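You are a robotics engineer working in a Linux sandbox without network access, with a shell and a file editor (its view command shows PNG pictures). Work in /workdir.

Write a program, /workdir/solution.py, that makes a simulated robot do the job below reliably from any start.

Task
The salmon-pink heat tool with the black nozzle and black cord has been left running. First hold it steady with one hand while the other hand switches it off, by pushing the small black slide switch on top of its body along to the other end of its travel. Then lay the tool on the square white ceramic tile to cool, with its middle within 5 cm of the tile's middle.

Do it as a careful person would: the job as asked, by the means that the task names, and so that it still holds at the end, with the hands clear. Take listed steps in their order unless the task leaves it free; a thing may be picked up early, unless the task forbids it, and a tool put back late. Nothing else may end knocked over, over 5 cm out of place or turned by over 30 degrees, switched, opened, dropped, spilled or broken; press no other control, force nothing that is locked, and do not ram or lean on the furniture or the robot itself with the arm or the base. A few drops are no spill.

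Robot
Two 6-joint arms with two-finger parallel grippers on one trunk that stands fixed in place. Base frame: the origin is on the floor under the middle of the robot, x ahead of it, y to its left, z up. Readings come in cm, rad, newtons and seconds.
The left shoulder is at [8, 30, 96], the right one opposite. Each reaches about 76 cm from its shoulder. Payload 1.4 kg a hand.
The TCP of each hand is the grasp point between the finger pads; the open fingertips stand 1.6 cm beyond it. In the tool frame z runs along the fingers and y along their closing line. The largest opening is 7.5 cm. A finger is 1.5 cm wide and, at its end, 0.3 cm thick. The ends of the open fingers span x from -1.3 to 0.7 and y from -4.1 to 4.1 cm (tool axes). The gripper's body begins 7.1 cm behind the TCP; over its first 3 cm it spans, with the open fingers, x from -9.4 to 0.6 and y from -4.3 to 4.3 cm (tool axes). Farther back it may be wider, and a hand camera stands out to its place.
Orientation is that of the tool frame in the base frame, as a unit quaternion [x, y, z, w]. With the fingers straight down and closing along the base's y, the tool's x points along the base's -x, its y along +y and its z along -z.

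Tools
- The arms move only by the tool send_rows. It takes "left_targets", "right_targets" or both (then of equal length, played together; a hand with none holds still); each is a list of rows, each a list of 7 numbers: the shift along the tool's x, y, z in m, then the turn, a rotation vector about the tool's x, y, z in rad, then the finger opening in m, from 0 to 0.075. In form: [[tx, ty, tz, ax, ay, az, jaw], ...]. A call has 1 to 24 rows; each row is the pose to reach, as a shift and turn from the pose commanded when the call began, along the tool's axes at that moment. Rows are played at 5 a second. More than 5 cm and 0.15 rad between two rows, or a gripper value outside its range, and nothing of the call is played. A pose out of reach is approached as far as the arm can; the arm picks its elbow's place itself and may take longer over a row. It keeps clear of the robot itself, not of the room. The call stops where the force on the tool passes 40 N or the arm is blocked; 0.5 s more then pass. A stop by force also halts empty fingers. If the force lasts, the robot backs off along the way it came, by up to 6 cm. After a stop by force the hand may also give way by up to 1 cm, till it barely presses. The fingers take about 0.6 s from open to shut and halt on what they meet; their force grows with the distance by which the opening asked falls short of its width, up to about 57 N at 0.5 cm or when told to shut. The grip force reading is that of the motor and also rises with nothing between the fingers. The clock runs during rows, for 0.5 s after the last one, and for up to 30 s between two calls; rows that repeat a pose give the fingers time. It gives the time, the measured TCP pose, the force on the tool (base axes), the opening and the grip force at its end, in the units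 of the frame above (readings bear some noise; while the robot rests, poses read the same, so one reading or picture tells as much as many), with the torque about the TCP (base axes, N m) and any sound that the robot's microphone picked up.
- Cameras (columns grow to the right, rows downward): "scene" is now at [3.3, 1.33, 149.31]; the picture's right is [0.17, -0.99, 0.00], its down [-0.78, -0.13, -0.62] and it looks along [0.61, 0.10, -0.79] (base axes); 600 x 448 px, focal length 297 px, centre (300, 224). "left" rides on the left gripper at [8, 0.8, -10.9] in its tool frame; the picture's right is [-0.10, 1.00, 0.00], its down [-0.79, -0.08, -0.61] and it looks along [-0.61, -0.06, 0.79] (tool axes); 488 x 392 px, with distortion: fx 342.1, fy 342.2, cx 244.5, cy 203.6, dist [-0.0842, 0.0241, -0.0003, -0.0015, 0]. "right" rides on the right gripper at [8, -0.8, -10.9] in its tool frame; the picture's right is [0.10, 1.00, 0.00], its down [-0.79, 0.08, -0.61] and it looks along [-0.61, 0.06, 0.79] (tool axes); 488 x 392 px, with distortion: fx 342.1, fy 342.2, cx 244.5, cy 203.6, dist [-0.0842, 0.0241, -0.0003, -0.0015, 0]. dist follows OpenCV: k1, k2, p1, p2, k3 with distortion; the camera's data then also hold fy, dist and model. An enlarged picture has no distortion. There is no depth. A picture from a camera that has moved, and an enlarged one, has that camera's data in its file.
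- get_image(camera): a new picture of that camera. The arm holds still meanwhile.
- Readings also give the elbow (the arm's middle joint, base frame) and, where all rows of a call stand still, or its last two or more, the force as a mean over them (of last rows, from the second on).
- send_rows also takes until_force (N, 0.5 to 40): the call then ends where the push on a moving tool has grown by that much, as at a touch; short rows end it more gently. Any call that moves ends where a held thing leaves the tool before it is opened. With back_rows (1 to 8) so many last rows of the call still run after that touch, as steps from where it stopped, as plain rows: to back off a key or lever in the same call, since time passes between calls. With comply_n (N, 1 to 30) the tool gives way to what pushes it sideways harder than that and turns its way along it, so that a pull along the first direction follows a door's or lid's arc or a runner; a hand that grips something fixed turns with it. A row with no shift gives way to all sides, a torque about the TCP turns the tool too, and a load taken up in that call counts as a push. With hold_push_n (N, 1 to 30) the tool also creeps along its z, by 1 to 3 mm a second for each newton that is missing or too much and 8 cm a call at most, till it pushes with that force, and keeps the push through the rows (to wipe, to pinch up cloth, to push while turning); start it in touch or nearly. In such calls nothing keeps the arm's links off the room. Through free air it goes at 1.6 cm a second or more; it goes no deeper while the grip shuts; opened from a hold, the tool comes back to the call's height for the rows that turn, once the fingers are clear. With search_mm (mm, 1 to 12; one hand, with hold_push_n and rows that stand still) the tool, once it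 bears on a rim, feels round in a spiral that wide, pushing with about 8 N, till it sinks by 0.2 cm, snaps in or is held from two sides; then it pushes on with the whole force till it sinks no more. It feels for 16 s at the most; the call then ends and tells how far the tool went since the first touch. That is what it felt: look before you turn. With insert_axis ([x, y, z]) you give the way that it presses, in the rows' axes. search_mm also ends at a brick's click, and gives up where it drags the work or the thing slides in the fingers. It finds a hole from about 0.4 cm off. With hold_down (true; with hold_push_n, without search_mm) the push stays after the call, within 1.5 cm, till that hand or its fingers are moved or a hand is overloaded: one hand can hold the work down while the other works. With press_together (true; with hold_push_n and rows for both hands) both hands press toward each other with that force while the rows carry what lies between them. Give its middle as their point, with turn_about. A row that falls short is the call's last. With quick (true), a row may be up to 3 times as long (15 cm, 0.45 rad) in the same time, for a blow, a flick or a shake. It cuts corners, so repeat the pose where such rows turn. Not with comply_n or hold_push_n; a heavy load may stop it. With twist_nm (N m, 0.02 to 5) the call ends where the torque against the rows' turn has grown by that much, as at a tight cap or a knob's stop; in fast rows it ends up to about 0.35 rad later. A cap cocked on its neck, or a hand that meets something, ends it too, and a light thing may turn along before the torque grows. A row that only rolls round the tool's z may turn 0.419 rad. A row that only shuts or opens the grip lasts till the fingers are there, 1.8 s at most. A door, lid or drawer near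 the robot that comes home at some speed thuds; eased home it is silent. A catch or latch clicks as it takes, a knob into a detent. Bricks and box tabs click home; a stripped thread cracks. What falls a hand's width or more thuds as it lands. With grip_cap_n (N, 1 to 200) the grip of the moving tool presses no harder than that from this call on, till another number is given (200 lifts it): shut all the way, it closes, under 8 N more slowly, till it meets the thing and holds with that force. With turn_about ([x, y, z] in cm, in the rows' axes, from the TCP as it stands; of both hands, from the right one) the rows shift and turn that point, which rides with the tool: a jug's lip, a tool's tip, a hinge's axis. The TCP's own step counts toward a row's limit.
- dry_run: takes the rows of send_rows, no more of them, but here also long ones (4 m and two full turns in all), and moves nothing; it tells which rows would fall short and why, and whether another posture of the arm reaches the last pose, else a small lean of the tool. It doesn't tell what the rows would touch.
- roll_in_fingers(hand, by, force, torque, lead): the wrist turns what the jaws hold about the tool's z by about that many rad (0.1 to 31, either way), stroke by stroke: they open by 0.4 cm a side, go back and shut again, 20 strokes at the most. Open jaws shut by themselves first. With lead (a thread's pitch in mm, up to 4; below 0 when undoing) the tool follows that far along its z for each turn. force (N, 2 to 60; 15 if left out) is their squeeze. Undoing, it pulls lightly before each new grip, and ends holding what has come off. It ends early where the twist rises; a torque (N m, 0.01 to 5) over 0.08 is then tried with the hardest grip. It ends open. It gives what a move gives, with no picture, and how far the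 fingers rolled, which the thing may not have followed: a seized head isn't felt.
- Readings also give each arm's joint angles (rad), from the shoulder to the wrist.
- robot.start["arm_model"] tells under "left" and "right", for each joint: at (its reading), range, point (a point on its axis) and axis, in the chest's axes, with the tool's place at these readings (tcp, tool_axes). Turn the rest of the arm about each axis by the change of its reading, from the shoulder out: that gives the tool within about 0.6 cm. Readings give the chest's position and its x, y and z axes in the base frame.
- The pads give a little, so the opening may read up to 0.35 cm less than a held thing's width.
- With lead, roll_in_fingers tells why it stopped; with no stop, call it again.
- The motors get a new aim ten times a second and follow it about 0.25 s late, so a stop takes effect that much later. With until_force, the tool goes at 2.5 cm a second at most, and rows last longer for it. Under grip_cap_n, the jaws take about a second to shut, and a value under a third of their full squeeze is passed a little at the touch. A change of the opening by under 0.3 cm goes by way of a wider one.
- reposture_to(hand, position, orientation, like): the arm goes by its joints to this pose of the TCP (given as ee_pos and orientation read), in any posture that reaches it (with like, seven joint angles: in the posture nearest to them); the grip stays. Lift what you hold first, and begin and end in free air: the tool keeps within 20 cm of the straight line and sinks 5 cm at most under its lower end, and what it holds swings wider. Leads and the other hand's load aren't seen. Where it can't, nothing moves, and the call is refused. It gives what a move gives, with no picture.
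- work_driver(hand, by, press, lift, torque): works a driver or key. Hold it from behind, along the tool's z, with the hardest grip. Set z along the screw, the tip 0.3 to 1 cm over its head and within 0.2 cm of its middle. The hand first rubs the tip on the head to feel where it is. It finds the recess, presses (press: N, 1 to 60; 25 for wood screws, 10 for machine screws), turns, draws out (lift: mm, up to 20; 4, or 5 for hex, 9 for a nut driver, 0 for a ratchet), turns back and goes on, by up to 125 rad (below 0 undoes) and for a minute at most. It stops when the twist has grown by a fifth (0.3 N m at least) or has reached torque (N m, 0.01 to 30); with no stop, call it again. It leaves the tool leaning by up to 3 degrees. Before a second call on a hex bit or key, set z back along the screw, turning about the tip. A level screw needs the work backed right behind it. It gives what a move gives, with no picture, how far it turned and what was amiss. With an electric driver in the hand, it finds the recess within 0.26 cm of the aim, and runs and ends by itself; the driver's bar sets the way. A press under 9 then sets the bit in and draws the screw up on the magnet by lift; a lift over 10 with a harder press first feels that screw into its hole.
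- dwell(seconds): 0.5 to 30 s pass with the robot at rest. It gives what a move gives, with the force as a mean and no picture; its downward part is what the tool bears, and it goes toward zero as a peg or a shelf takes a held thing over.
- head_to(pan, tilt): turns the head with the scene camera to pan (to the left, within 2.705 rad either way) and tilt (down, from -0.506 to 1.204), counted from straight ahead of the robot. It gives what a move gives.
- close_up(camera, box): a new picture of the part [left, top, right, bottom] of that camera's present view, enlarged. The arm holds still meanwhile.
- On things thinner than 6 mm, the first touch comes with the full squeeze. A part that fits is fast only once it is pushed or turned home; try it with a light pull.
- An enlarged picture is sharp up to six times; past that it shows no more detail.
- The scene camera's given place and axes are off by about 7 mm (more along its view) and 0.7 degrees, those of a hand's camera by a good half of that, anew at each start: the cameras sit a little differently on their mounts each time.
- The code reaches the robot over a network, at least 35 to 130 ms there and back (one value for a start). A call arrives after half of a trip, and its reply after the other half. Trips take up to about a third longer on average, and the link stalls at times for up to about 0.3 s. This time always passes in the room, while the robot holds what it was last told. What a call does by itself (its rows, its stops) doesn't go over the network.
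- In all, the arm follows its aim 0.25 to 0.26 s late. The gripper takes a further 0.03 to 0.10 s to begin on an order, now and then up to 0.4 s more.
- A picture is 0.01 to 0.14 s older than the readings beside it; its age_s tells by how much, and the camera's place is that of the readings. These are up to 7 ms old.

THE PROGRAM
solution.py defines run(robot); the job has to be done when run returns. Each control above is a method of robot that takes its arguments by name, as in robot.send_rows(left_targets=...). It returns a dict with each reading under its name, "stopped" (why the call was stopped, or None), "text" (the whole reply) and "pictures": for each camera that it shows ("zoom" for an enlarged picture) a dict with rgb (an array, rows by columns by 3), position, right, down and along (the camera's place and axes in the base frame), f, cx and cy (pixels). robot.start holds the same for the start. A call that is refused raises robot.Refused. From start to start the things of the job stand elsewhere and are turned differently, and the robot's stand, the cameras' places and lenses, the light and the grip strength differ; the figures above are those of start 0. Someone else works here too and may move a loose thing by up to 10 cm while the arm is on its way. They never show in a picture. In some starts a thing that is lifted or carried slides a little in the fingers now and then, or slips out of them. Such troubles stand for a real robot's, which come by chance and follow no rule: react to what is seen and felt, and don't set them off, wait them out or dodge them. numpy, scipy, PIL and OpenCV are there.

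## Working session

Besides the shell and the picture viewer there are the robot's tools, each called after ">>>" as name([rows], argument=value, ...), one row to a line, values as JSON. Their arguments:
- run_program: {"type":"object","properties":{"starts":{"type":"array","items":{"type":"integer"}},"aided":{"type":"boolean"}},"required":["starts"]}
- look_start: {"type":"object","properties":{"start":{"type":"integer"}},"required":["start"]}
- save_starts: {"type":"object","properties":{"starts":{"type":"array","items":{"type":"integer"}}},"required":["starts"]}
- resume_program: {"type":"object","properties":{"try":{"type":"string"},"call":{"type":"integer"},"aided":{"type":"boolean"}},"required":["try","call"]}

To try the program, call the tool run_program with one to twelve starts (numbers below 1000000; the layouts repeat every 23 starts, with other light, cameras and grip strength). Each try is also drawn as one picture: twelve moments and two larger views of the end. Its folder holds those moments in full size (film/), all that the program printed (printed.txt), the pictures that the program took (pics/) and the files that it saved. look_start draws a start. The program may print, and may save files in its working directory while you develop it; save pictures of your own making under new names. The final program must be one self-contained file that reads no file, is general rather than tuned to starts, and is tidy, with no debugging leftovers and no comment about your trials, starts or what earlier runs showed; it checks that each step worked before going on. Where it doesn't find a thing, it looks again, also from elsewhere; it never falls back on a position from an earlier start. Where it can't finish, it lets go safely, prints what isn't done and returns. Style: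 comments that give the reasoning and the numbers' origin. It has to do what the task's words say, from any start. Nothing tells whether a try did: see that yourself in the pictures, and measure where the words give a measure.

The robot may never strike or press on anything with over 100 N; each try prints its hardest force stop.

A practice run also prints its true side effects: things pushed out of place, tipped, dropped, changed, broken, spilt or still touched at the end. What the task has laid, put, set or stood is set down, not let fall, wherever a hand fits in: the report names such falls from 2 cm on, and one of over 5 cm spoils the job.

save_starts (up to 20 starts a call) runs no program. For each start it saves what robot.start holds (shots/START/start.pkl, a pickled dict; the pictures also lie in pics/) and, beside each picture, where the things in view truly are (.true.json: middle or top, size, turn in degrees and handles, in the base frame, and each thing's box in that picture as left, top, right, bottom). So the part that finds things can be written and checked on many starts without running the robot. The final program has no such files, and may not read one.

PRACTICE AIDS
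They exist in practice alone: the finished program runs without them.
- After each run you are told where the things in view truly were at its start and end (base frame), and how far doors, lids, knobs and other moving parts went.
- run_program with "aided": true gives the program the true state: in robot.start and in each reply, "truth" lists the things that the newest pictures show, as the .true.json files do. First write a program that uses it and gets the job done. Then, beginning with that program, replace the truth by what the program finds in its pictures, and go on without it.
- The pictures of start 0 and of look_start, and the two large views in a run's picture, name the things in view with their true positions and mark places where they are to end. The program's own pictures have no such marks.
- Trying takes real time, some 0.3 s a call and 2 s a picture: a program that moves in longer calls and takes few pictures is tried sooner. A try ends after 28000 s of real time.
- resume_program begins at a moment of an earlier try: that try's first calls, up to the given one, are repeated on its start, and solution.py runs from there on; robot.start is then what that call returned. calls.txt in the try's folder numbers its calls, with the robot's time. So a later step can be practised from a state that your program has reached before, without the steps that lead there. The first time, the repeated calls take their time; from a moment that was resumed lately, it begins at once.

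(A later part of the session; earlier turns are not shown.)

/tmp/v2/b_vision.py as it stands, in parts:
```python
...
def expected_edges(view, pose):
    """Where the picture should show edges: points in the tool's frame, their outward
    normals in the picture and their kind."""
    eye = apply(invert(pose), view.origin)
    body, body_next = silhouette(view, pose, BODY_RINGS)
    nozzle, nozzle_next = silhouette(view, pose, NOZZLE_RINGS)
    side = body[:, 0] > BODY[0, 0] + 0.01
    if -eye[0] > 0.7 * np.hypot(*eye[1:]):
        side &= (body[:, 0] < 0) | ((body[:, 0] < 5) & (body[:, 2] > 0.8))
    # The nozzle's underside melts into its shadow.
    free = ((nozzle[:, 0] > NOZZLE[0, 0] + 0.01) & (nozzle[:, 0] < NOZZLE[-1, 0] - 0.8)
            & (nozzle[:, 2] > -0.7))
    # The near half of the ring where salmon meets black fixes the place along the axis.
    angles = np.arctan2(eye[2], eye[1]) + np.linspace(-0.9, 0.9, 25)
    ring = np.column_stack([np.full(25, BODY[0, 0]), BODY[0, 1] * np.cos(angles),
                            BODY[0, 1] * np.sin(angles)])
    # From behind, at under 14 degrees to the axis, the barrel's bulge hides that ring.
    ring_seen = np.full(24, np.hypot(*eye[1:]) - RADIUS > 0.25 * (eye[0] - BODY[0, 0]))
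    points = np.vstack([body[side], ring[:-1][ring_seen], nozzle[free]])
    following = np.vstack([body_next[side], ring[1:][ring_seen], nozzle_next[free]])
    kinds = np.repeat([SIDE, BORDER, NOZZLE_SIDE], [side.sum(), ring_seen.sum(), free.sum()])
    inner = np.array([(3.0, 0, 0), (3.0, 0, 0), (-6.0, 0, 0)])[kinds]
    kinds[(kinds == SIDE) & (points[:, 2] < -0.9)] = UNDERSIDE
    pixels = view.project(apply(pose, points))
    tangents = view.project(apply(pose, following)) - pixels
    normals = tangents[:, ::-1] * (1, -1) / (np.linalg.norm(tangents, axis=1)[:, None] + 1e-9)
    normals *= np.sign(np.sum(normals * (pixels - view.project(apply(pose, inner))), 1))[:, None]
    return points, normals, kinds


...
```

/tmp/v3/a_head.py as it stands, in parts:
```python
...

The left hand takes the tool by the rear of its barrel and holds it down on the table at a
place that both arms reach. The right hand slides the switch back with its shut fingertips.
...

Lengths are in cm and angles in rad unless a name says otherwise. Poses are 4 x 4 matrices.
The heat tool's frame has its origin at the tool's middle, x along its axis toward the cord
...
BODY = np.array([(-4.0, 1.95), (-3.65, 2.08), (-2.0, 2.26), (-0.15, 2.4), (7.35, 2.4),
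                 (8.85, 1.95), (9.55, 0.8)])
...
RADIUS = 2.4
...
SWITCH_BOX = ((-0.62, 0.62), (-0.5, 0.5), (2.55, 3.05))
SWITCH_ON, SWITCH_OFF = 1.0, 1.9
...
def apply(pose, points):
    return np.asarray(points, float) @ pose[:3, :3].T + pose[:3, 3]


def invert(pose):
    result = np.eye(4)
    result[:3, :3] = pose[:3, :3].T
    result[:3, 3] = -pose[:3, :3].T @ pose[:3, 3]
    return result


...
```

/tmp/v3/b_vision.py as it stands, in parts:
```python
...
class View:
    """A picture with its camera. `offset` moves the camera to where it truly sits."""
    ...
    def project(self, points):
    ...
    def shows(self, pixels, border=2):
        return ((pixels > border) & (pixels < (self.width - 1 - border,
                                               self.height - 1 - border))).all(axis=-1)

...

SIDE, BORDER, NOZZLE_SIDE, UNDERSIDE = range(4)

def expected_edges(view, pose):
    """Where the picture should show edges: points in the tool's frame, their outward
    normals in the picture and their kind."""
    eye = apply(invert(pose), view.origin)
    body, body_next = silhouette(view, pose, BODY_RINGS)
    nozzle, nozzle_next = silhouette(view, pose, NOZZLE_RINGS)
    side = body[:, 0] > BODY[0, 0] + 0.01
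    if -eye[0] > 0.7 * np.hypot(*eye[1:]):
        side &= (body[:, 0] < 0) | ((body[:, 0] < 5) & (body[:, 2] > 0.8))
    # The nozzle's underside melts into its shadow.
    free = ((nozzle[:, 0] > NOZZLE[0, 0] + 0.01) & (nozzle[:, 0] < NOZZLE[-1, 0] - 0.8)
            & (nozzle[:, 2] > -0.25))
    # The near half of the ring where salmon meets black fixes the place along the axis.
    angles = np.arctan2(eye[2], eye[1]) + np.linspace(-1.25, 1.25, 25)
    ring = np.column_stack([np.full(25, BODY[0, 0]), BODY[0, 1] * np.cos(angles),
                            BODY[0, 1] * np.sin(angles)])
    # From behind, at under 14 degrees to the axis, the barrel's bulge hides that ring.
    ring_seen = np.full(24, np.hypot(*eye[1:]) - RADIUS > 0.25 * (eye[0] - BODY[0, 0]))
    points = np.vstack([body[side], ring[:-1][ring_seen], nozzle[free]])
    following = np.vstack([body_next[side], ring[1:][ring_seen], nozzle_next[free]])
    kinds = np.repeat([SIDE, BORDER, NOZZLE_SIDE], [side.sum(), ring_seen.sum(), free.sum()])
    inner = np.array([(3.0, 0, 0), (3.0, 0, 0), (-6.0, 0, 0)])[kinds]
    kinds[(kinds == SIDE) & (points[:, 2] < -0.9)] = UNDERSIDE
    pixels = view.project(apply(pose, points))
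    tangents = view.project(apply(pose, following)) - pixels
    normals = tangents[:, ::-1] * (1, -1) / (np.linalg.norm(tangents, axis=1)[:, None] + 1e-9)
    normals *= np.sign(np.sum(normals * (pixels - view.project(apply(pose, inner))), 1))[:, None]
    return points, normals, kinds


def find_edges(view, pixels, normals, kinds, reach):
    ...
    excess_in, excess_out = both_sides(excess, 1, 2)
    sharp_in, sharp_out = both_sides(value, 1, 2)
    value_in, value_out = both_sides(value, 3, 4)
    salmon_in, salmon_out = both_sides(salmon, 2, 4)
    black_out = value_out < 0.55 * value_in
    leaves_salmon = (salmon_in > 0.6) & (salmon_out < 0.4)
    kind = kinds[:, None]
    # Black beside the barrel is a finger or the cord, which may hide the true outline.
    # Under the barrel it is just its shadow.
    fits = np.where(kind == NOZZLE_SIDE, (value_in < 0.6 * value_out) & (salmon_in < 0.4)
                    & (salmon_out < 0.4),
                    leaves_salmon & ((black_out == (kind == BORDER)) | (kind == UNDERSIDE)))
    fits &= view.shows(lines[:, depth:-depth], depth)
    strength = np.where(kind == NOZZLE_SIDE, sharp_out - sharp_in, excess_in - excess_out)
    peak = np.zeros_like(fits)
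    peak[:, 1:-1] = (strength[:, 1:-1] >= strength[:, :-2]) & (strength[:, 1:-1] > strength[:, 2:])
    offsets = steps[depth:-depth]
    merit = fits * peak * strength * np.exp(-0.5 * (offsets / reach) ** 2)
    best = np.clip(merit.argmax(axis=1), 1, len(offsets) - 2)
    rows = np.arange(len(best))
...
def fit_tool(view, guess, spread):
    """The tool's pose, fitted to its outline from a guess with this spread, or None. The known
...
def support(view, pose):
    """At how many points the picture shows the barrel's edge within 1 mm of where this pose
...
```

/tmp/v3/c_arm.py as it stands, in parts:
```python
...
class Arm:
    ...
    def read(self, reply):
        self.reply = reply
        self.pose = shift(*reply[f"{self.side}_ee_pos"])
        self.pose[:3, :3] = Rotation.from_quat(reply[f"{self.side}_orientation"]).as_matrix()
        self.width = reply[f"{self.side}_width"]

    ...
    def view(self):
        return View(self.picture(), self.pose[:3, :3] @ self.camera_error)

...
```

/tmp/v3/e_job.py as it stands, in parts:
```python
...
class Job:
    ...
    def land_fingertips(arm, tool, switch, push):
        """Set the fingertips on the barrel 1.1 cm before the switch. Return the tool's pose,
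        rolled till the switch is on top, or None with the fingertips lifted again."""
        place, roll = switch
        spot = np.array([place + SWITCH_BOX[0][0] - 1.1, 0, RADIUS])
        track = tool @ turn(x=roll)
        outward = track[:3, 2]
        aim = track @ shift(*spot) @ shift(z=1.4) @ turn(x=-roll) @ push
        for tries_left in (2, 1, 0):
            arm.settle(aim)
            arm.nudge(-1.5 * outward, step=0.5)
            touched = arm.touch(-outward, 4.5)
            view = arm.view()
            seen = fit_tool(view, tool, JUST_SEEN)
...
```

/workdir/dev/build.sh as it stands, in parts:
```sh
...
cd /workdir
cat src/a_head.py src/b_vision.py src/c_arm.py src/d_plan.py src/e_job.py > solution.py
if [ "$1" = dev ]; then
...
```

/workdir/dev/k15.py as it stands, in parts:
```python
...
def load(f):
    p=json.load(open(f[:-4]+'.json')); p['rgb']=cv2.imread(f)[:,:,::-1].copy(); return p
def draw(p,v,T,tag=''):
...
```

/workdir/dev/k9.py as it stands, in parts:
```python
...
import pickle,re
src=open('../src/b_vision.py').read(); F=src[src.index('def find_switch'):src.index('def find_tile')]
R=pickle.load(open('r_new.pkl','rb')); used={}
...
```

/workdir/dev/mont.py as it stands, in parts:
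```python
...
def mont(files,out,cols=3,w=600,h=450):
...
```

```bash
cd /workdir/dev && for v in a b; do rm -rf /tmp/v3; mkdir /tmp/v3; cp /tmp/v2/* /tmp/v3; python3 - <<'EOF'
s=open('/tmp/v3/b_vision.py').read()
s=s.replace('''    if -eye[0] > 0.7 * np.hypot(*eye[1:]):
''','''    from_ahead = -eye[0] > 0.7 * np.hypot(*eye[1:])
    if from_ahead:
''')
s=s.replace('''(kinds == SIDE) & (points[:, 2] < -0.9)]''','''(kinds == SIDE) & ((points[:, 2] < -0.9) | from_ahead & (points[:, 0] < 0))]''')
open('/tmp/v3/b_vision.py','w').write(s)
EOF
case $v in
b) sed -i 's/nozzle\[:, 2\] > -0.7/nozzle[:, 2] > -0.25/' /tmp/v3/b_vision.py;;
esac; echo == $v; python3 k14.py /tmp/v3 | grep -v start29; cp -r /tmp/v3 /tmp/v3$v; done; python3 k15.py /tmp/v3a
```

```text
== a
016_start37/pics/062_left.png -0.0 far None near 1.32 step None (np.int64(29), np.int64(66))
017_start24/pics/044_right.png 0.9 far 1.36 near 1.28 step 0.14 (np.int64(57), np.int64(58))
49 err [0.1  0.16 0.25 1.26] mean -0.01 step [0.26 0.39 0.6  0.74]
== b
016_start37/pics/033_left.png 0.9 far 0.56 near 0.8 step 2.04 (np.int64(57), np.int64(93))
016_start37/pics/062_left.png -0.0 far None near 1.52 step None (np.int64(28), np.int64(66))
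017_start24/pics/044_right.png 0.9 far 1.36 near 1.28 step 0.14 (np.int64(57), np.int64(58))
49 err [0.1  0.16 0.25 1.26] mean -0.01 step [0.26 0.39 0.67 2.04]
017_start25 036 (55.5, 8.6, 78.4, 0) [55.8  7.3 76.2] -3 -1 (0.7600000000000002, -0.044734365673519766) [-17.2  -6.2  20.5]
017_start25 038 (55.5, 8.6, 78.4, 0) [56.1  8.  76.3] -2 -2 (1.0000000000000002, -0.057260410341476886) [-14.6  -3.6  14.4]
018_start32 040 [54.8, 10.7, 78.4, 30.0] [55.1 11.  77.6] 32 0 (1.1600000000000001, -0.02114815332295837) [-17.6  -4.6  19.7]
018_start32 042 [54.8, 10.7, 78.4, 30.0] [55.  11.2 77.6] 32 0 (1.1600000000000001, -0.03363071642995387) [-14.   -3.   16.2]
018_start35 045 [58.0, 18.2, 78.4, -3.0] [58.5 18.4 77.7] -4 -1 (1.1600000000000001, 0.004769441338336844) [-18.7  -5.8  18.4]
018_start35 047 [58.0, 18.2, 78.4, -3.0] [58.5 18.4 77.8] -4 -1 (1.1600000000000001, 0.01620206557123377) [-14.8  -2.7  15.4]
```

View /workdir/dev/m.png

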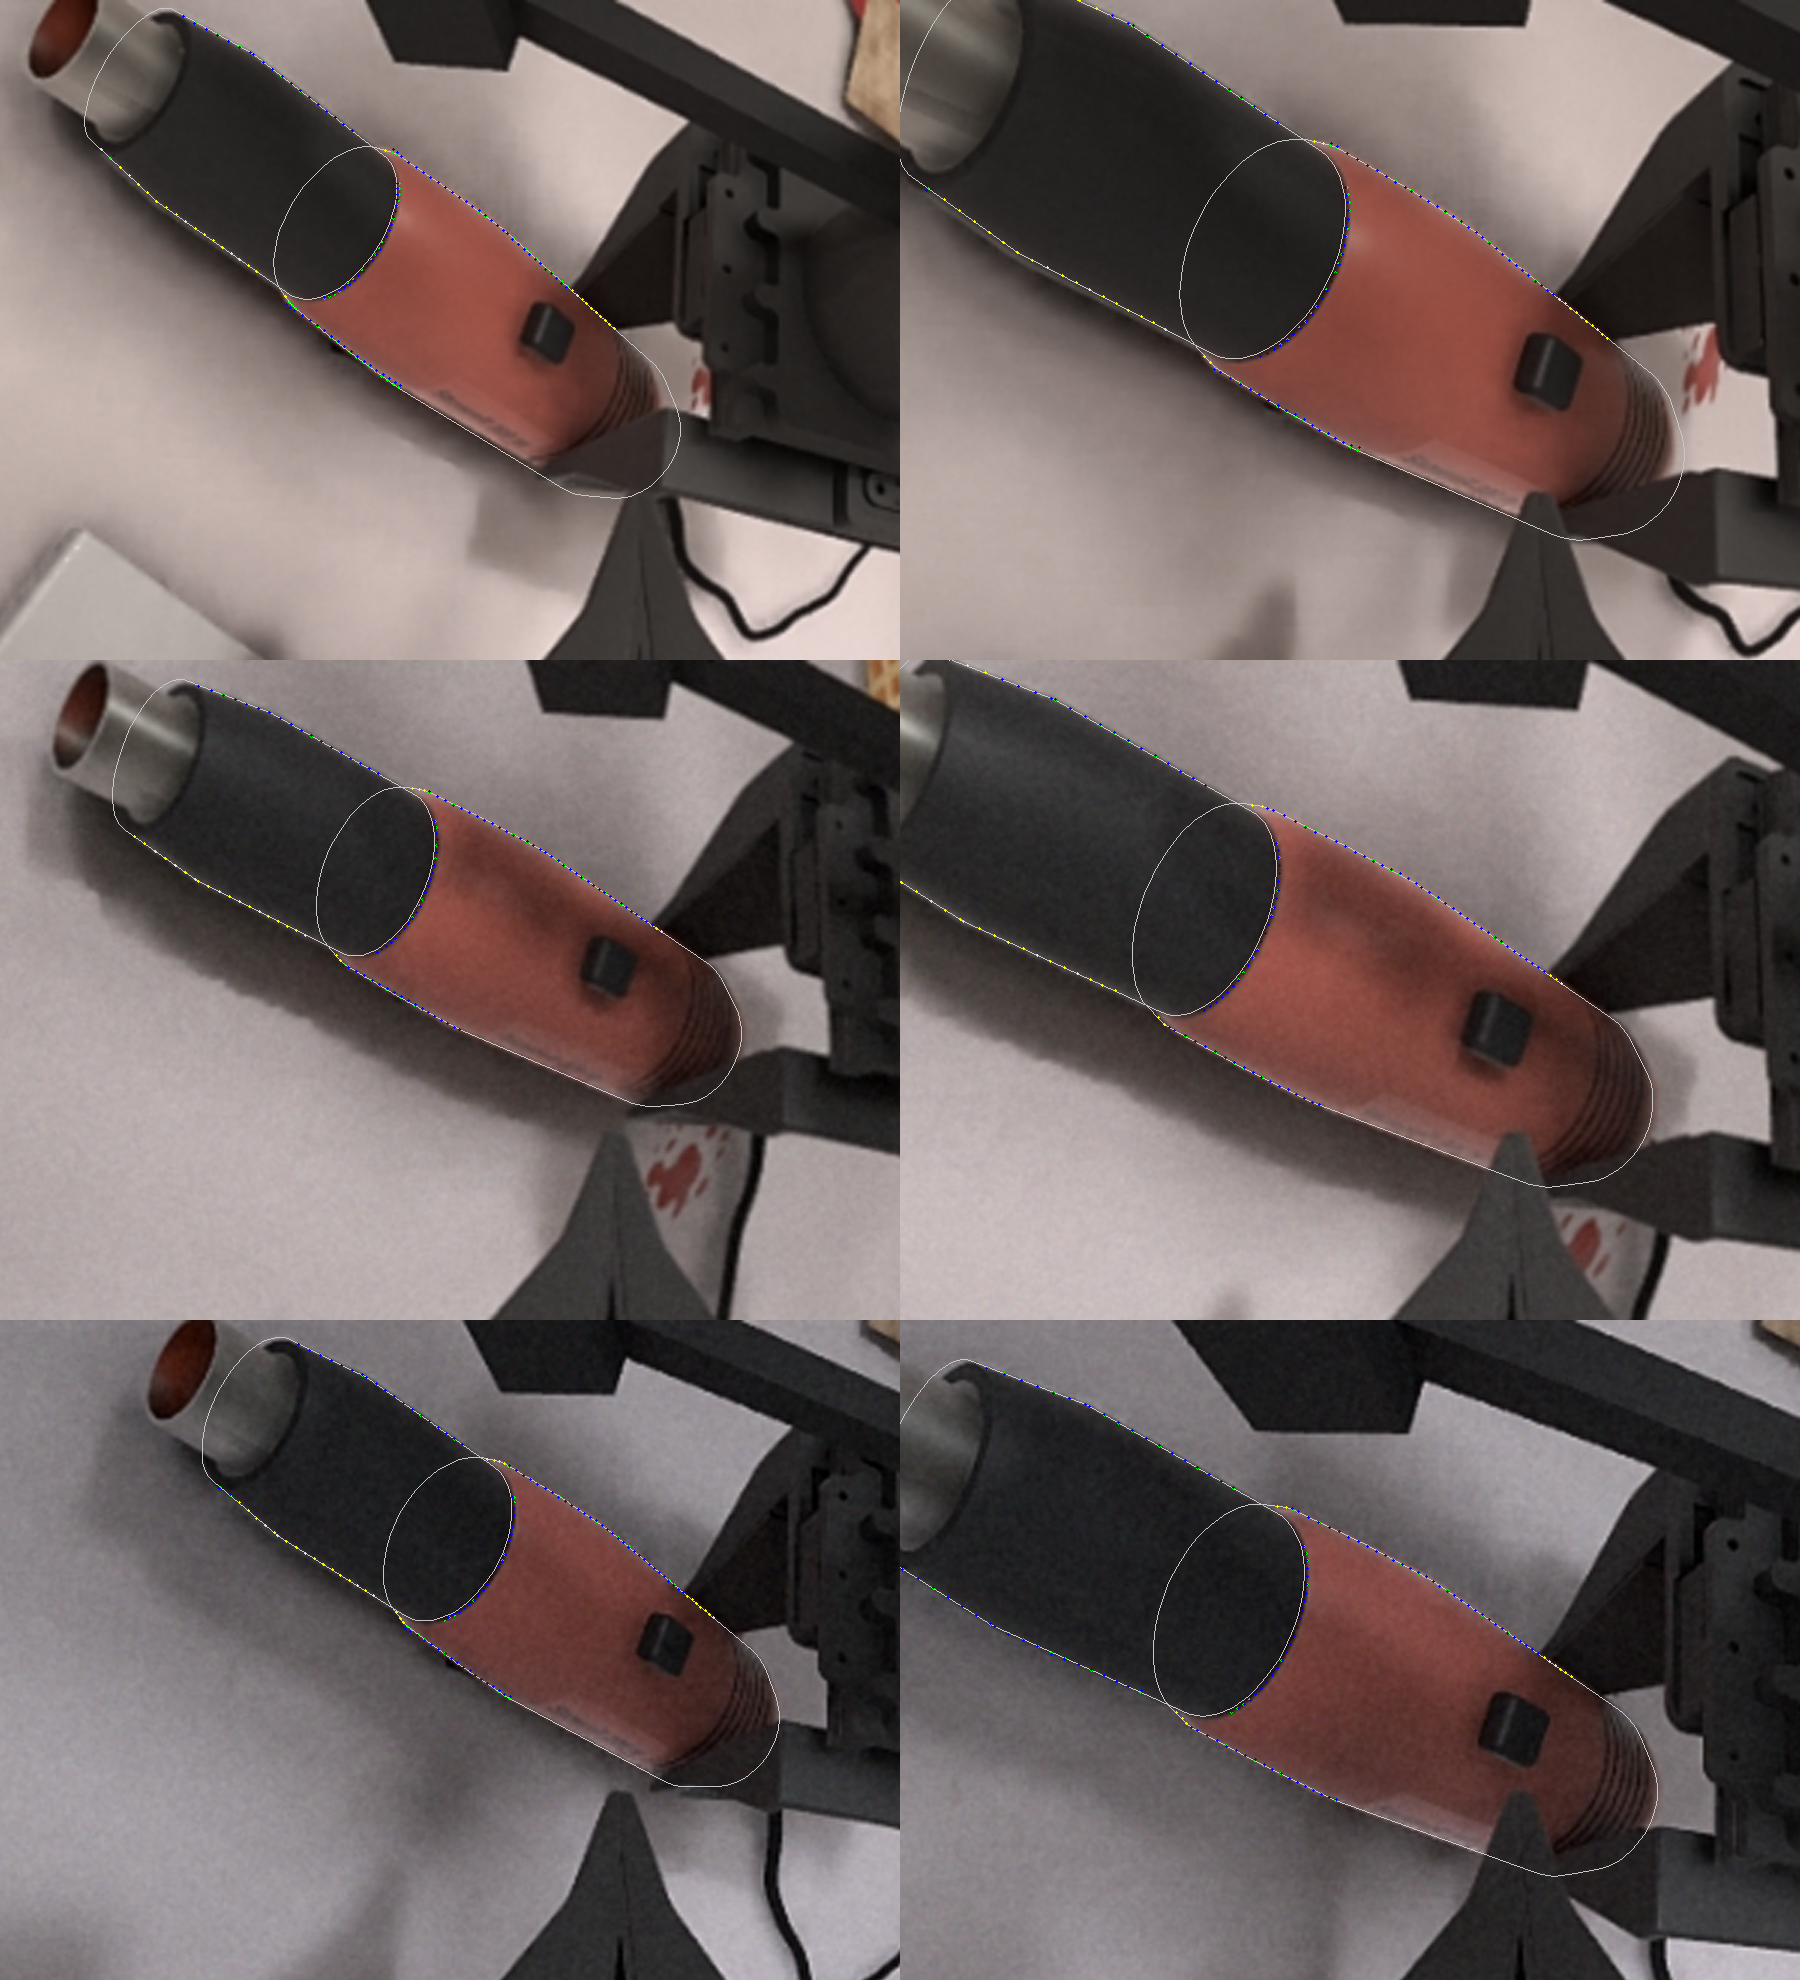

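```bash
cd /workdir/dev && python3 - <<'EOF'
p='../src/b_vision.py'
s=open(p).read()
s=s.replace('''    side = body[:, 0] > BODY[0, 0] + 0.01
''','''    side = body[:, 0] > BODY[0, 0] + 0.01
    # From close by and ahead, the pale label (from x = 0 on, low on the side) and the ribs
    # (from x = 5 on) look too little red to count as barrel. They would fake a smaller outline.
    from_ahead = 0.7 * np.hypot(*eye[1:]) < -eye[0] < 30
    if from_ahead:
        side &= (body[:, 0] < 0) | (body[:, 0] < 5) & (body[:, 2] > 0.8)
''')
s=s.replace("SIDE, BORDER, NOZZLE_SIDE, UNDERSIDE = range(4)","SIDE, BORDER, NOZZLE_SIDE, SHADED_SIDE = range(4)")
s=s.replace('''    kinds[(kinds == SIDE) & (points[:, 2] < -0.9)] = UNDERSIDE
''','''    kinds[(kinds == SIDE) & ((points[:, 2] < -0.9) | from_ahead & (points[:, 0] < 0))] = SHADED_SIDE
''')
s=s.replace('''    # Under the barrel it is just its shadow.
''','''    # Under the barrel, and where nothing can be in front of it, it is just its shadow.
''')
s=s.replace("(kind == UNDERSIDE)","(kind == SHADED_SIDE)")
open(p,'w').write(s)
EOF
grep -n UNDERSIDE ../src/*; python3 k5.py ../src_v4 r_old.pkl | cut -c1-400; python3 k5.py ../src r_new.pkl | cut -c1-400; python3 k10.py r_old.pkl r_new.pkl
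```

```text
457 120 s
zoom 118 None 0 mm [0.013 0.022 0.057] yaw [0.6 1.4 2.8] dz [-0.5 -0.2  0.2] on [0.84 0.92 1.04 1.12 1.16] off [1.76 1.8  1.96 2.04 2.08] noswitch 0
left 151 None 0 mm [0.014 0.026 0.033] yaw [1.5 2.9 4.7] dz [-0.6 -0.1  1.6] on [0.24 0.59 1.04 1.3  2.32] off [1.   1.26 1.86 2.4  2.4 ] noswitch 2
right 188 None 1 mm [0.011 0.023 0.065] yaw [1.4 2.9 9. ] dz [-1.4  0.5  1.9] on [0.16 0.58 1.04 1.5  2.32] off [0.16 0.94 1.96 2.3  2.64] noswitch 2
['015_start14/pics/068_right.png']
[(0, [(0.6, -2), (5.0, 178), (30.5, -162)], True), (1, [(1.6, 5), (5.6, 175), (30.8, -115)], True), (2, [(0.8, 0), (5.1, -180), (39.5, -80)], True), (3, [(1.6, 1), (7.0, -179), (34.6, -89)], True), (4, [(3.0, 0), (2.9, -180), (29.5, 80)], True), (5, [(0.9, 1), (6.0, -179), (30.5, -99)], True), (6, [(1.7, -2), (3.7, -172), (26.4, 158)], True), (7, [(0.5, 1), (5.7, -179), (31.9, -129)], True), (8, [
457 104 s
zoom 118 None 0 mm [0.013 0.022 0.057] yaw [0.6 1.4 2.8] dz [-0.5 -0.2  0.2] on [0.84 0.92 1.04 1.12 1.16] off [1.76 1.8  1.96 2.04 2.08] noswitch 0
left 151 None 2 mm [0.016 0.031 0.042] yaw [1.5 2.8 5.4] dz [-0.6 -0.1  1.6] on [0.16 0.54 1.   1.4  2.32] off [1.   1.24 1.84 2.23 2.4 ] noswitch 3
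right 188 None 1 mm [0.011 0.03  0.065] yaw [1.4 2.9 9. ] dz [-1.1  0.5  1.9] on [0.16 0.52 1.04 1.24 1.44] off [0.48 0.92 1.92 2.34 2.48] noswitch 2
['011_start3/pics/017_left.png', '015_start14/pics/068_right.png', '018_start35/pics/017_left.png']
[(0, [(0.6, -2), (5.0, 178), (30.5, -162)], True), (1, [(1.6, 5), (5.6, 175), (30.8, -115)], True), (2, [(0.8, 0), (5.1, -180), (39.5, -80)], True), (3, [(1.6, 1), (7.0, -179), (34.6, -89)], True), (4, [(3.0, 0), (2.9, -180), (29.5, 80)], True), (5, [(0.9, 1), (6.0, -179), (30.5, -99)], True), (6, [(1.7, -2), (3.7, -172), (26.4, 158)], True), (7, [(0.5, 1), (5.7, -179), (31.9, -129)], True), (8, [
r_old.pkl
  None 015_start14/pics/068_right.png
   016_start29/pics/067_right.png -0.0 [ 1.12 -0.12]
   016_start29/pics/100_right.png -0.0 [ 0.72 -0.26]
   016_start29/pics/133_right.png -0.0 [ 0.72 -0.23]
   016_start37/pics/062_left.png -0.0 [1.4  0.12]
   017_start25/pics/038_right.png 0.9 [1.84 0.01]
   018_start32/pics/042_right.png 0.9 [1.52 0.01]
   018_start32/pics/072_right.png -0.0 [ 2.24 -0.04]
   018_start35/pics/047_right.png 0.9 [1.68 0.02]
  steps 199 [0.27 0.38 0.63 1.06 2.7 ] [(np.float64(1.7), '015_start11/pics/080_right.png'), (np.float64(1.9), '017_start25/pics/038_right.png'), (np.float64(2.3), '016_start37/pics/091_left.png'), (np.float64(2.4), '016_start37/pics/075_left.png'), (np.float64(2.4), '015_start6/pics/082_right.png'), (np.float64(2.5), '015_start11/pics/104_right.png'), (np.float64(2.5), '015_start6/pics/072_right.png'), (np.float64(2.7), '016_start37/pics/062_left.png')]
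r_new.pkl
  None 011_start3/pics/017_left.png
  None 015_start14/pics/068_right.png
   016_start29/pics/067_right.png -0.0 [ 1.12 -0.12]
   016_start29/pics/100_right.png -0.0 [ 0.64 -0.27]
   016_start29/pics/133_right.png -0.0 [ 0.68 -0.23]
   016_start37/pics/062_left.png -0.0 [1.4  0.12]
  None 018_start35/pics/017_left.png
  steps 197 [0.25 0.36 0.62 1.02 2.7 ] [(np.float64(1.7), '015_start11/pics/080_right.png'), (np.float64(2.3), '016_start37/pics/091_left.png'), (np.float64(2.4), '016_start37/pics/075_left.png'), (np.float64(2.4), '015_start6/pics/082_right.png'), (np.float64(2.5), '015_start11/pics/104_right.png'), (np.float64(2.5), '017_start25/pics/018_left.png'), (np.float64(2.5), '015_start6/pics/072_right.png'), (np.float64(2.7), '016_start37/pics/062_left.png')]
```

```bash
cd /workdir/dev && cat > k16.py <<'EOF'
import sys,glob,json,pickle
exec(open('k15.py').read().split("ims=[]")[0])
R={r[0]:r for r in pickle.load(open('r_old.pkl','rb'))}
ims=[]
for f in sys.argv[2:]:
    f='../runs/'+f; r=R[f]; p=load(f); v=View(p); T=fit_tool(v,r[4],(1,1,.75,.06,.04))
    print(f,r[4][:3,3].round(1),None if T is None else T[:3,3].round(1),apply(invert(r[4]),v.origin).round(1),support(v,r[4]))
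    ims.append(draw(p,v,r[4] if T is None else T)[:800,200:1300])
mont(ims,'m.png',2,825,600)
EOF
python3 k16.py ../src 011_start3/pics/017_left.png 018_start35/pics/017_left.png 017_start25/pics/018_left.png 017_start25/pics/016_left.png
```

```text
../runs/011_start3/pics/017_left.png [56.7 14.3 78.7] None [-6.8  3.8  8.3] (np.int64(15), np.int64(15))
../runs/018_start35/pics/017_left.png [56.2 24.8 78.8] None [-6.7  3.7  8.3] (np.int64(16), np.int64(16))
../runs/017_start25/pics/018_left.png [55.2  8.3 78.3] None [-8.   4.1  8.6] (np.int64(22), np.int64(23))
../runs/017_start25/pics/016_left.png [54.9  8.2 78.1] [55.   8.2 78.2] [-8.5  6.5 12.5] (np.int64(79), np.int64(84))
```

View /workdir/dev/m.png

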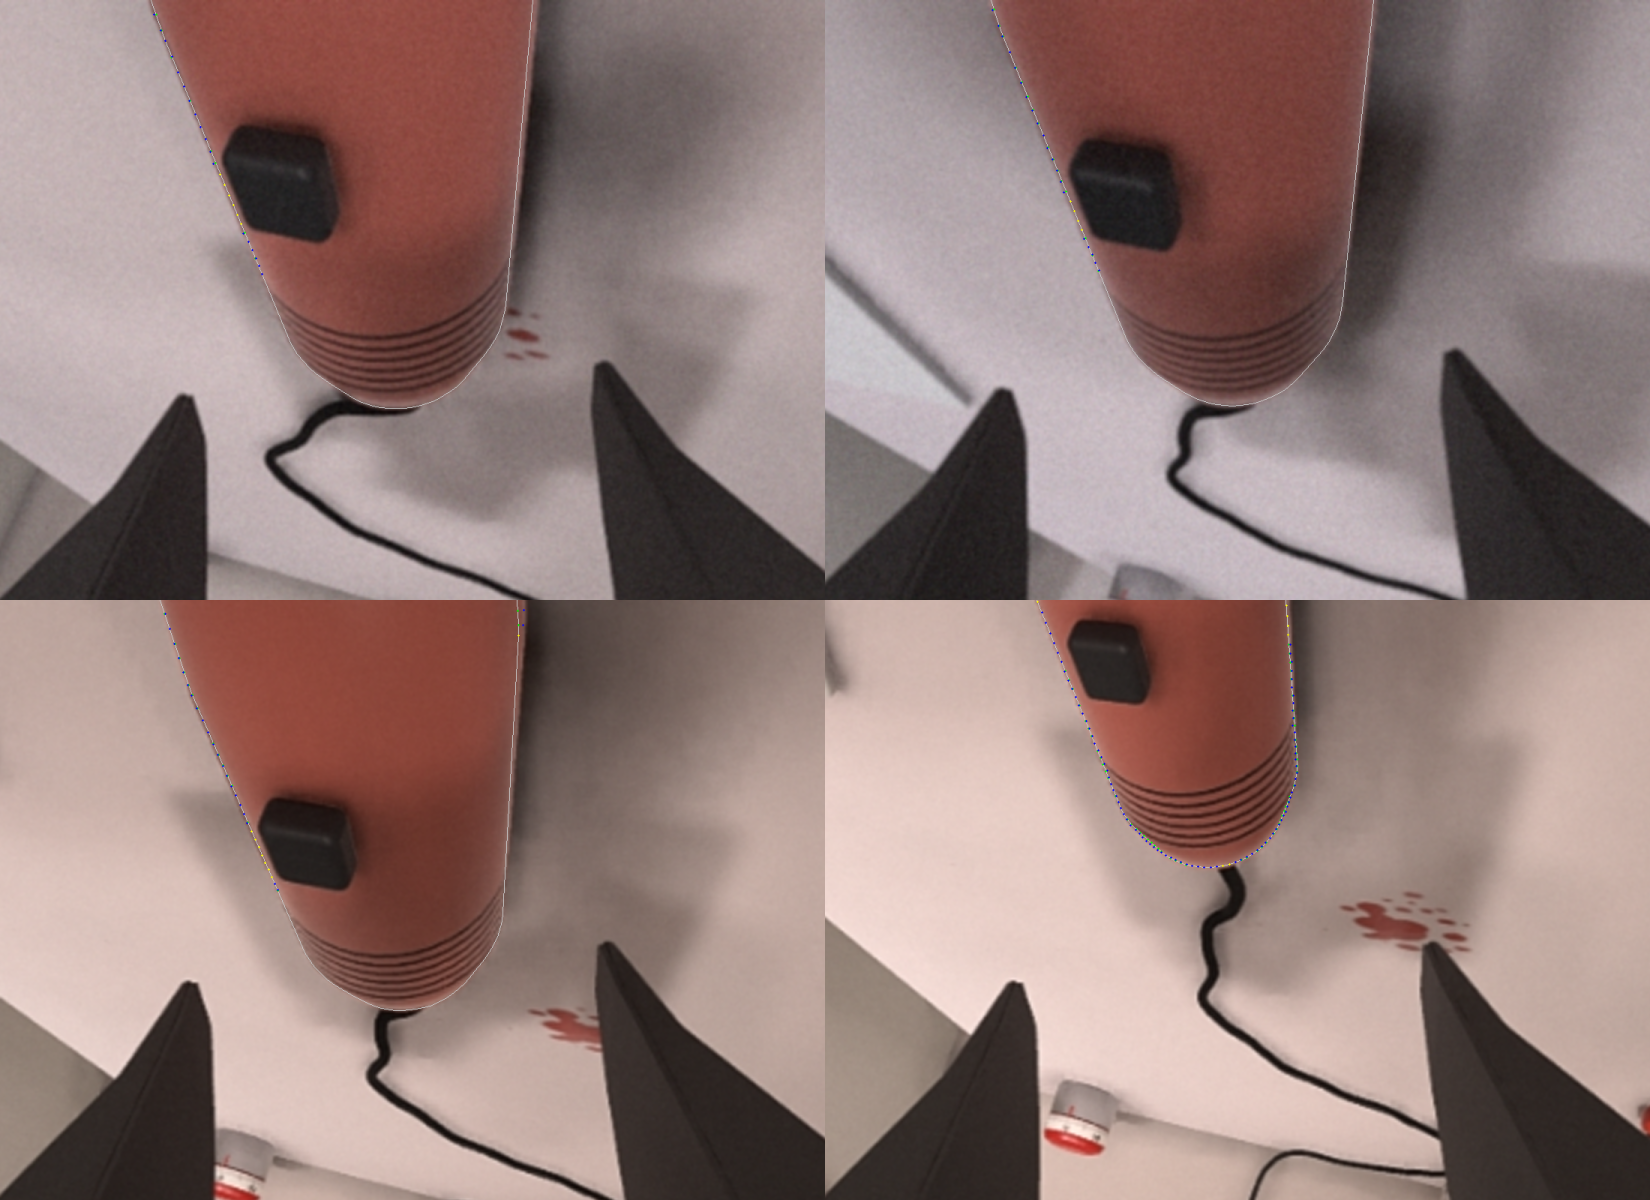

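```bash
cd /workdir/dev && python3 - <<'EOF'
p='../src/b_vision.py'
s=open(p).read()
s=s.replace('''    # From close by and ahead, the pale label (from x = 0 on, low on the side) and the ribs
    # (from x = 5 on) look too little red to count as barrel. They would fake a smaller outline.
    from_ahead = 0.7 * np.hypot(*eye[1:]) < -eye[0] < 30
''','''    # From close by and ahead, the pale label (from x = 0 on, low on the side) and the ribs
    # (from x = 5 on) look so little red that they fake a smaller outline. They are left out
    # if the picture shows the tool's front instead.
    from_ahead = (0.7 * np.hypot(*eye[1:]) < -eye[0] < 30
                  and view.shows(view.project(apply(pose, (-6, 0, 0)))))
''')
open(p,'w').write(s)
EOF
python3 k5.py ../src r_new.pkl | cut -c1-250; python3 k10.py r_new.pkl; python3 k14.py ../src
```

```text
457 109 s
zoom 118 None 0 mm [0.013 0.022 0.057] yaw [0.6 1.4 2.8] dz [-0.5 -0.2  0.2] on [0.84 0.92 1.04 1.12 1.16] off [1.76 1.8  1.96 2.04 2.08] noswitch 0
left 151 None 0 mm [0.014 0.027 0.033] yaw [1.5 2.9 4.7] dz [-0.6 -0.1  1.6] on [0.24 0.59 1.   1.37 2.32] off [1.   1.24 1.84 2.23 2.4 ] noswitch 3
right 188 None 1 mm [0.011 0.029 0.065] yaw [1.4 2.9 9. ] dz [-1.1  0.5  1.9] on [0.16 0.52 1.04 1.24 1.44] off [0.48 0.92 1.96 2.34 2.48] noswitch 2
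['015_start14/pics/068_right.png']
[(0, [(0.6, -2), (5.0, 178), (30.5, -162)], True), (1, [(1.6, 5), (5.6, 175), (30.8, -115)], True), (2, [(0.8, 0), (5.1, -180), (39.5, -80)], True), (3, [(1.6, 1), (7.0, -179), (34.6, -89)], True), (4, [(3.0, 0), (2.9, -180), (29.5, 80)], True), (5, 
r_new.pkl
  None 015_start14/pics/068_right.png
   016_start29/pics/067_right.png -0.0 [ 1.12 -0.12]
   016_start29/pics/100_right.png -0.0 [ 0.64 -0.27]
   016_start29/pics/133_right.png -0.0 [ 0.68 -0.23]
   016_start37/pics/062_left.png -0.0 [1.4  0.12]
  steps 199 [0.26 0.37 0.6  0.82 2.7 ] [(np.float64(1.1), '016_start29/pics/189_right.png'), (np.float64(1.7), '015_start11/pics/080_right.png'), (np.float64(2.3), '016_start37/pics/091_left.png'), (np.float64(2.4), '016_start37/pics/075_left.png'), (np.float64(2.4), '015_start6/pics/082_right.png'), (np.float64(2.5), '015_start11/pics/104_right.png'), (np.float64(2.5), '015_start6/pics/072_right.png'), (np.float64(2.7), '016_start37/pics/062_left.png')]
016_start29/pics/067_right.png -0.0 far None near 1.04 step None (np.int64(66), np.int64(69))
016_start29/pics/100_right.png -0.0 far None near 0.68 step None (np.int64(63), np.int64(69))
016_start29/pics/133_right.png -0.0 far None near 0.64 step None (np.int64(65), np.int64(70))
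016_start37/pics/062_left.png -0.0 far None near 1.32 step None (np.int64(29), np.int64(66))
017_start24/pics/044_right.png 0.9 far 1.36 near 1.28 step 0.14 (np.int64(57), np.int64(58))
49 err [0.1  0.16 0.25 1.26] mean -0.01 step [0.27 0.39 0.6  0.74]
```

```bash
cd /workdir && python3 - <<'EOF'
p='src/e_job.py'
s=open(p).read()
s=s.replace('''        spot = np.array([place + SWITCH_BOX[0][0] - 1.1, 0, RADIUS])
''','''        # Landing early only lengthens the slide, while landing late means landing on the switch.
        spot = np.array([min(place, SWITCH_ON) + SWITCH_BOX[0][0] - 1.1, 0, RADIUS])
''')
open(p,'w').write(s)
p='src/a_head.py'
s=open(p).read()
a=s.index('The left hand takes the tool by the rear'); b=s.index('Lengths are in cm')
s=s[:a]+'''One hand grips the rear of the tool's barrel and holds it down on the table, while the other
slides the switch back with its shut fingertips. Then the tool is carried to the tile and set
down. Where the two hands cannot both reach it as it lies, it is first moved to a place where
they can, and it changes hands by way of the table if the tile is beyond the first one's reach.

The job goes in rounds of one grasp each. A round begins with the hands parked and a fresh
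look from the head, so a slip or a thing that was moved only costs a round. The last round
just looks, and checks the switch and the tool's place.

'''+s[b:]
open(p,'w').write(s)
EOF
rm -rf src_v5; cp -r src src_v5; dev/build.sh dev
```

```text
1394 solution.py
```

>>> run_program(starts=[48,64,65,67], aided=true)

```text
start 48: the program ran to its end; ended at 98 s after 74 calls; force stops 0; side effects: none; picture: runs/019_start48/film.png
truly, at the start (base frame, cm): craft heat tool middle [55.4, 8.7, 78.4], turned 0.0 degrees; drying tile top [54.3, -9.1, 76.7], turned 72.0 degrees; ceramic drying tile middle [54.3, -9.1, 76.3], turned 72.0 degrees; printed box card middle [64.3, 38.0, 76.2], turned -108.0 degrees; pale paper offcut middle [68.2, 33.8, 76.0], its own corners [[68.2, 35.7, 76.0], [67.3, 32.6, 76.0], [68.3, 32.2, 76.0], [68.9, 34.8, 76.0]], 100% lying open; kraft paper offcut middle [69.0, 34.0, 76.0], its own corners [[68.4, 35.8, 76.0], [67.9, 32.5, 76.0], [69.8, 32.1, 76.0], [70.1, 35.6, 76.0]], 100% lying open; white paper sliver middle [69.4, 36.1, 76.2], its own corners [[68.7, 36.5, 76.3], [68.4, 36.2, 76.3], [70.2, 35.5, 76.2], [70.3, 36.0, 76.2]], 100% lying open; kraft paper offcut middle [69.4, 37.5, 76.2], its own corners [[68.5, 38.3, 76.2], [68.7, 37.5, 76.2], [70.2, 36.1, 76.2], [70.2, 37.9, 76.2]], 100% lying open; red painted card middle [77.7, 36.7, 77.0], turned -4.0 degrees; dyed paper sheet middle [79.4, 32.3, 77.0], its own corners [[73.9, 33.5, 76.5], [75.5, 28.4, 76.5], [85.0, 31.2, 77.6], [83.2, 36.1, 77.5]], 100% lying open
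truly, at the end (base frame, cm): craft heat tool middle [52.4, -8.4, 79.1], turned 25.0 degrees; heat tool switch middle [54.0, -7.6, 81.9], slid to 0.0 (shut 0.0, open 0.9); drying tile top [54.3, -9.1, 76.7], turned 71.0 degrees; printed box card middle [64.3, 38.0, 76.2], turned -108.0 degrees; ceramic drying tile middle [54.3, -9.1, 76.3], turned 71.0 degrees
truly, parts that move: heat tool switch slides from 0 (shut) to 9 (open) mm: 9 at the start, -0 to 9 on the way, 0 at the end
The left hand takes the tool.
The tool is switched off.
Done: the heat tool is off and lies on the tile.

start 64: the program ran to its end; ended at 101 s after 78 calls; force stops 0; side effects: none; picture: runs/019_start64/film.png
truly, at the start (base frame, cm): craft heat tool middle [53.1, 21.4, 78.4], turned -178.0 degrees; heat tool switch middle [52.2, 21.4, 81.2], slid to 0.9 (shut 0.0, open 0.9); drying tile top [57.3, -13.0, 76.7], turned -81.0 degrees; printed box card middle [59.3, 38.0, 76.2], turned -108.0 degrees; pale paper offcut middle [63.2, 33.8, 76.0], its own corners [[63.2, 35.7, 76.0], [62.3, 32.6, 76.0], [63.3, 32.2, 76.0], [63.9, 34.8, 76.0]], 100% lying open; ceramic drying tile middle [57.3, -13.0, 76.3], turned -81.0 degrees; kraft paper offcut middle [64.0, 34.0, 76.0], its own corners [[63.4, 35.8, 76.0], [62.9, 32.5, 76.0], [64.8, 32.1, 76.0], [65.1, 35.6, 76.0]], 100% lying open; white paper sliver middle [64.4, 36.1, 76.2], its own corners [[63.7, 36.5, 76.3], [63.4, 36.2, 76.3], [65.2, 35.5, 76.2], [65.3, 36.0, 76.2]], 100% lying open; paper triangle middle [65.3, 51.6, 76.2], its own corners [[64.5, 52.0, 76.2], [64.9, 50.3, 76.2], [64.9, 50.3, 76.2], [66.4, 52.5, 76.2]], 100% lying open; red painted card middle [72.7, 36.7, 77.0],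 turned -4.0 degrees; dyed paper sheet middle [74.4, 32.3, 77.0], its own corners [[68.9, 33.5, 76.5], [70.5, 28.4, 76.5], [80.0, 31.2, 77.6], [78.2, 36.1, 77.5]], 100% lying open; wide paper strip middle [71.8, 45.2, 76.2], its own corners [[63.6, 48.1, 76.2], [63.1, 45.0, 76.2], [80.3, 42.4, 76.2], [80.2, 45.4, 76.2]], 100% lying open; glue bottle middle [71.6, 53.5, 78.1], turned 143.0 degrees; red tape runner middle [81.9, 32.0, 76.6], turned -90.0 degrees; grey craft mat middle [70.0, 60.0, 76.1], turned -90.0 degrees; heat tool cord middle [79.7, 12.0, 78.8]
truly, at the end (base frame, cm): craft heat tool middle [57.6, -13.3, 79.2], turned -112.0 degrees; heat tool switch middle [56.9, -15.0, 81.9], slid to 0.0 (shut 0.0, open 0.9); drying tile top [57.3, -13.0, 76.7], turned -81.0 degrees; printed box card middle [59.3, 38.0, 76.2], turned -108.0 degrees; ceramic drying tile middle [57.3, -13.0, 76.3], turned -81.0 degrees; pale paper offcut middle [63.2, 33.8, 76.0], its own corners [[63.2, 35.7, 76.0], [62.3, 32.6, 76.0], [63.3, 32.2, 76.0], [63.9, 34.8, 76.0]], 100% lying open; kraft paper offcut middle [64.0, 34.0, 76.0], its own corners [[63.4, 35.8, 76.0], [62.9, 32.5, 76.0], [64.8, 32.1, 76.0], [65.1, 35.6, 76.0]], 100% lying open; dyed paper strip middle [68.9, 44.4, 76.5], its own corners [[65.6, 42.4, 76.7], [66.6, 40.9, 76.9], [72.3, 46.5, 76.2], [72.3, 46.5, 76.2]], 100% lying open
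truly, parts that move: heat tool switch slides from 0 (shut) to 9 (open) mm: 9 at the start, -0 to 9 on the way, 0 at the end
The right hand takes the tool.
The tool is switched off.
Done: the heat tool is off and lies on the tile.

start 65: the program ran to its end; ended at 189 s after 136 calls; force stops 0; side effects: none; picture: runs/019_start65/film.png
truly, at the start (base frame, cm): craft heat tool middle [61.4, 15.9, 78.4], turned -79.0 degrees; drying tile top [57.3, -7.5, 76.7], turned 141.0 degrees; printed box card middle [59.3, 38.0, 76.2], turned -108.0 degrees; pale paper offcut middle [63.2, 33.8, 76.0], its own corners [[63.2, 35.7, 76.0], [62.3, 32.6, 76.0], [63.3, 32.2, 76.0], [63.9, 34.8, 76.0]], 100% lying open; kraft paper offcut middle [64.0, 34.0, 76.0], its own corners [[63.4, 35.8, 76.0], [62.9, 32.5, 76.0], [64.8, 32.1, 76.0], [65.1, 35.6, 76.0]], 100% lying open; white paper sliver middle [64.4, 36.1, 76.2], its own corners [[63.7, 36.5, 76.3], [63.4, 36.2, 76.3], [65.2, 35.5, 76.2], [65.3, 36.0, 76.2]], 100% lying open; kraft paper offcut middle [64.4, 37.5, 76.2], its own corners [[63.5, 38.3, 76.2], [63.7, 37.5, 76.2], [65.2, 36.1, 76.2], [65.2, 37.9, 76.2]], 100% lying open; ceramic drying tile middle [57.3, -7.5, 76.3], turned 141.0 degrees; red painted card middle [72.7, 36.7, 77.0], turned -4.0 degrees; dyed paper sheet middle [74.4, 32.3, 77.0], its own corners [[68.9, 33.5, 76.5], [70.5, 28.4, 76.5], [80.0, 31.2, 77.6], [78.2, 36.1, 77.5]], 100% lying open; wide paper strip middle [71.8, 45.2, 76.2], its own corners [[63.6, 48.1, 76.2], [63.1, 45.0, 76.2], [80.3, 42.4, 76.2], [80.2, 45.4, 76.2]], 100% lying open; glue bottle middle [71.6, 53.5, 78.1], turned 143.0 degrees; red tape runner middle [81.9, 32.0, 76.6],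 turned -90.0 degrees; grey craft mat middle [70.0, 60.0, 76.1], turned -90.0 degrees; blue marker middle [82.2, 39.7, 76.8], turned -86.0 degrees
truly, at the end (base frame, cm): craft heat tool middle [58.8, -7.3, 79.1], turned -40.0 degrees; heat tool switch middle [60.2, -8.4, 81.9], slid to 0.0 (shut 0.0, open 0.9); drying tile top [57.3, -7.5, 76.7], turned 141.0 degrees; printed box card middle [59.3, 38.0, 76.2], turned -108.0 degrees; kraft paper offcut middle [64.0, 34.0, 76.0], its own corners [[63.4, 35.8, 76.0], [62.9, 32.5, 76.0], [64.8, 32.1, 76.0], [65.1, 35.6, 76.0]], 100% lying open; ceramic drying tile middle [57.3, -7.5, 76.3], turned 141.0 degrees; dyed paper strip middle [68.9, 44.4, 76.5], its own corners [[65.6, 42.4, 76.7], [66.6, 40.9, 76.9], [72.3, 46.5, 76.2], [72.3, 46.5, 76.2]], 100% lying open; dyed paper strip middle [70.9, 47.1, 76.3], its own corners [[65.6, 45.4, 76.2], [66.2, 44.2, 76.3], [76.1, 48.5, 76.4], [75.7, 50.1, 76.3]], 100% lying open
truly, parts that move: heat tool switch slides from 0 (shut) to 9 (open) mm: 9 at the start, -0 to 9 on the way, 0 at the end
The left hand takes the tool.
The right hand takes the tool.
The tool is switched off.
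Setback: the right arm stopped: stopped in row 7 (right hand): the held thing left the tool; the commanded pose is now the measured one.
The left hand takes the tool.
Done: the heat tool is off and lies on the tile.

start 67: the program ran to its end; ended at 117 s after 83 calls; force stops 0; side effects: none; picture: runs/019_start67/film.png
truly, at the start (base frame, cm): craft heat tool middle [54.7, 15.2, 78.4], turned 32.0 degrees; drying tile top [51.6, -11.5, 76.7], turned 128.0 degrees; printed box card middle [59.3, 33.0, 76.2], turned -108.0 degrees; ceramic drying tile middle [51.6, -11.5, 76.3], turned 128.0 degrees; pale paper offcut middle [63.2, 28.8, 76.0], its own corners [[63.2, 30.7, 76.0], [62.3, 27.6, 76.0], [63.3, 27.2, 76.0], [63.9, 29.8, 76.0]], 100% lying open; kraft paper offcut middle [64.0, 29.0, 76.0], its own corners [[63.4, 30.8, 76.0], [62.9, 27.5, 76.0], [64.8, 27.1, 76.0], [65.1, 30.6, 76.0]], 100% lying open; dyed paper strip middle [68.9, 39.4, 76.5], its own corners [[65.6, 37.4, 76.7], [66.6, 35.9, 76.9], [72.3, 41.5, 76.2], [72.3, 41.5, 76.2]], 100% lying open; red painted card middle [72.7, 31.7, 77.0], turned -4.0 degrees; dyed paper strip middle [70.9, 42.1, 76.3], its own corners [[65.6, 40.4, 76.2], [66.2, 39.2, 76.3], [76.1, 43.5, 76.4], [75.7, 45.1, 76.3]], 100% lying open; wide paper strip middle [71.8, 40.2, 76.2], its own corners [[63.6, 43.1, 76.2], [63.1, 40.0, 76.2], [80.3, 37.4, 76.2], [80.2, 40.4, 76.2]], 100% lying open; dyed paper sheet middle [74.4, 27.3, 77.0], its own corners [[68.9, 28.5, 76.5], [70.5, 23.4, 76.5], [80.0, 26.2, 77.6], [78.2, 31.1, 77.5]], 100% lying open; dyed paper strip middle [72.3, 41.6, 76.3], its own corners [[74.0, 44.9, 76.2], [69.2, 39.3, 76.5], [70.4, 38.1, 76.5], [75.4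, 44.0, 76.2]], 100% lying open; dyed paper strip middle [74.6, 42.0, 76.2], its own corners [[76.7, 46.1, 76.2], [71.1, 38.9, 76.2], [72.6, 37.8, 76.2], [78.0, 45.2, 76.2]], 100% lying open; glue bottle middle [71.6, 48.5, 78.1], turned 143.0 degrees; grey craft mat middle [70.0, 55.0, 76.1], turned -90.0 degrees; inner tile right flap middle [68.8, 57.4, 76.5], turned to 28.1 degrees (shut 180.0, open 0.0)
truly, at the end (base frame, cm): craft heat tool middle [53.3, -10.5, 79.2], turned 71.0 degrees; heat tool switch middle [53.9, -8.8, 81.9], slid to 0.0 (shut 0.0, open 0.9); drying tile top [51.6, -11.5, 76.7], turned 128.0 degrees; printed box card middle [59.3, 33.0, 76.2], turned -108.0 degrees; ceramic drying tile middle [51.6, -11.5, 76.3], turned 128.0 degrees; dyed paper strip middle [68.9, 39.4, 76.5], its own corners [[65.6, 37.4, 76.7], [66.6, 35.9, 76.9], [72.3, 41.5, 76.2], [72.3, 41.5, 76.2]], 100% lying open; dyed paper strip middle [70.9, 42.1, 76.3], its own corners [[65.6, 40.4, 76.2], [66.2, 39.2, 76.3], [76.1, 43.5, 76.4], [75.7, 45.1, 76.3]], 100% lying open; wide paper strip middle [71.8, 40.2, 76.2], its own corners [[63.6, 43.1, 76.2], [63.1, 40.0, 76.2], [80.3, 37.4, 76.2], [80.2, 40.4, 76.2]], 100% lying open; glue bottle middle [71.6, 48.5, 78.1], turned 143.0 degrees; grey craft mat middle [70.0, 55.0, 76.1], turned -90.0 degrees
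truly, parts that move: inner tile right flap turns from 180 (shut) to 0 (open) degrees: 28.1 at the start, 28.1 to 28.1 on the way, 28.1 at the end; inner tile bottom flap turns from 180 (shut) to 0 (open) degrees: 12.1 at the start, 12.1 to 12.1 on the way, 12.1 at the end; heat tool switch slides from 0 (shut) to 9 (open) mm: 9 at the start, -0 to 9 on the way, 0 at the end
The left hand takes the tool.
Setback: the tool lies too far off for this grasp.
The left hand takes the tool.
The tool is switched off.
Done: the heat tool is off and lies on the tile.
```

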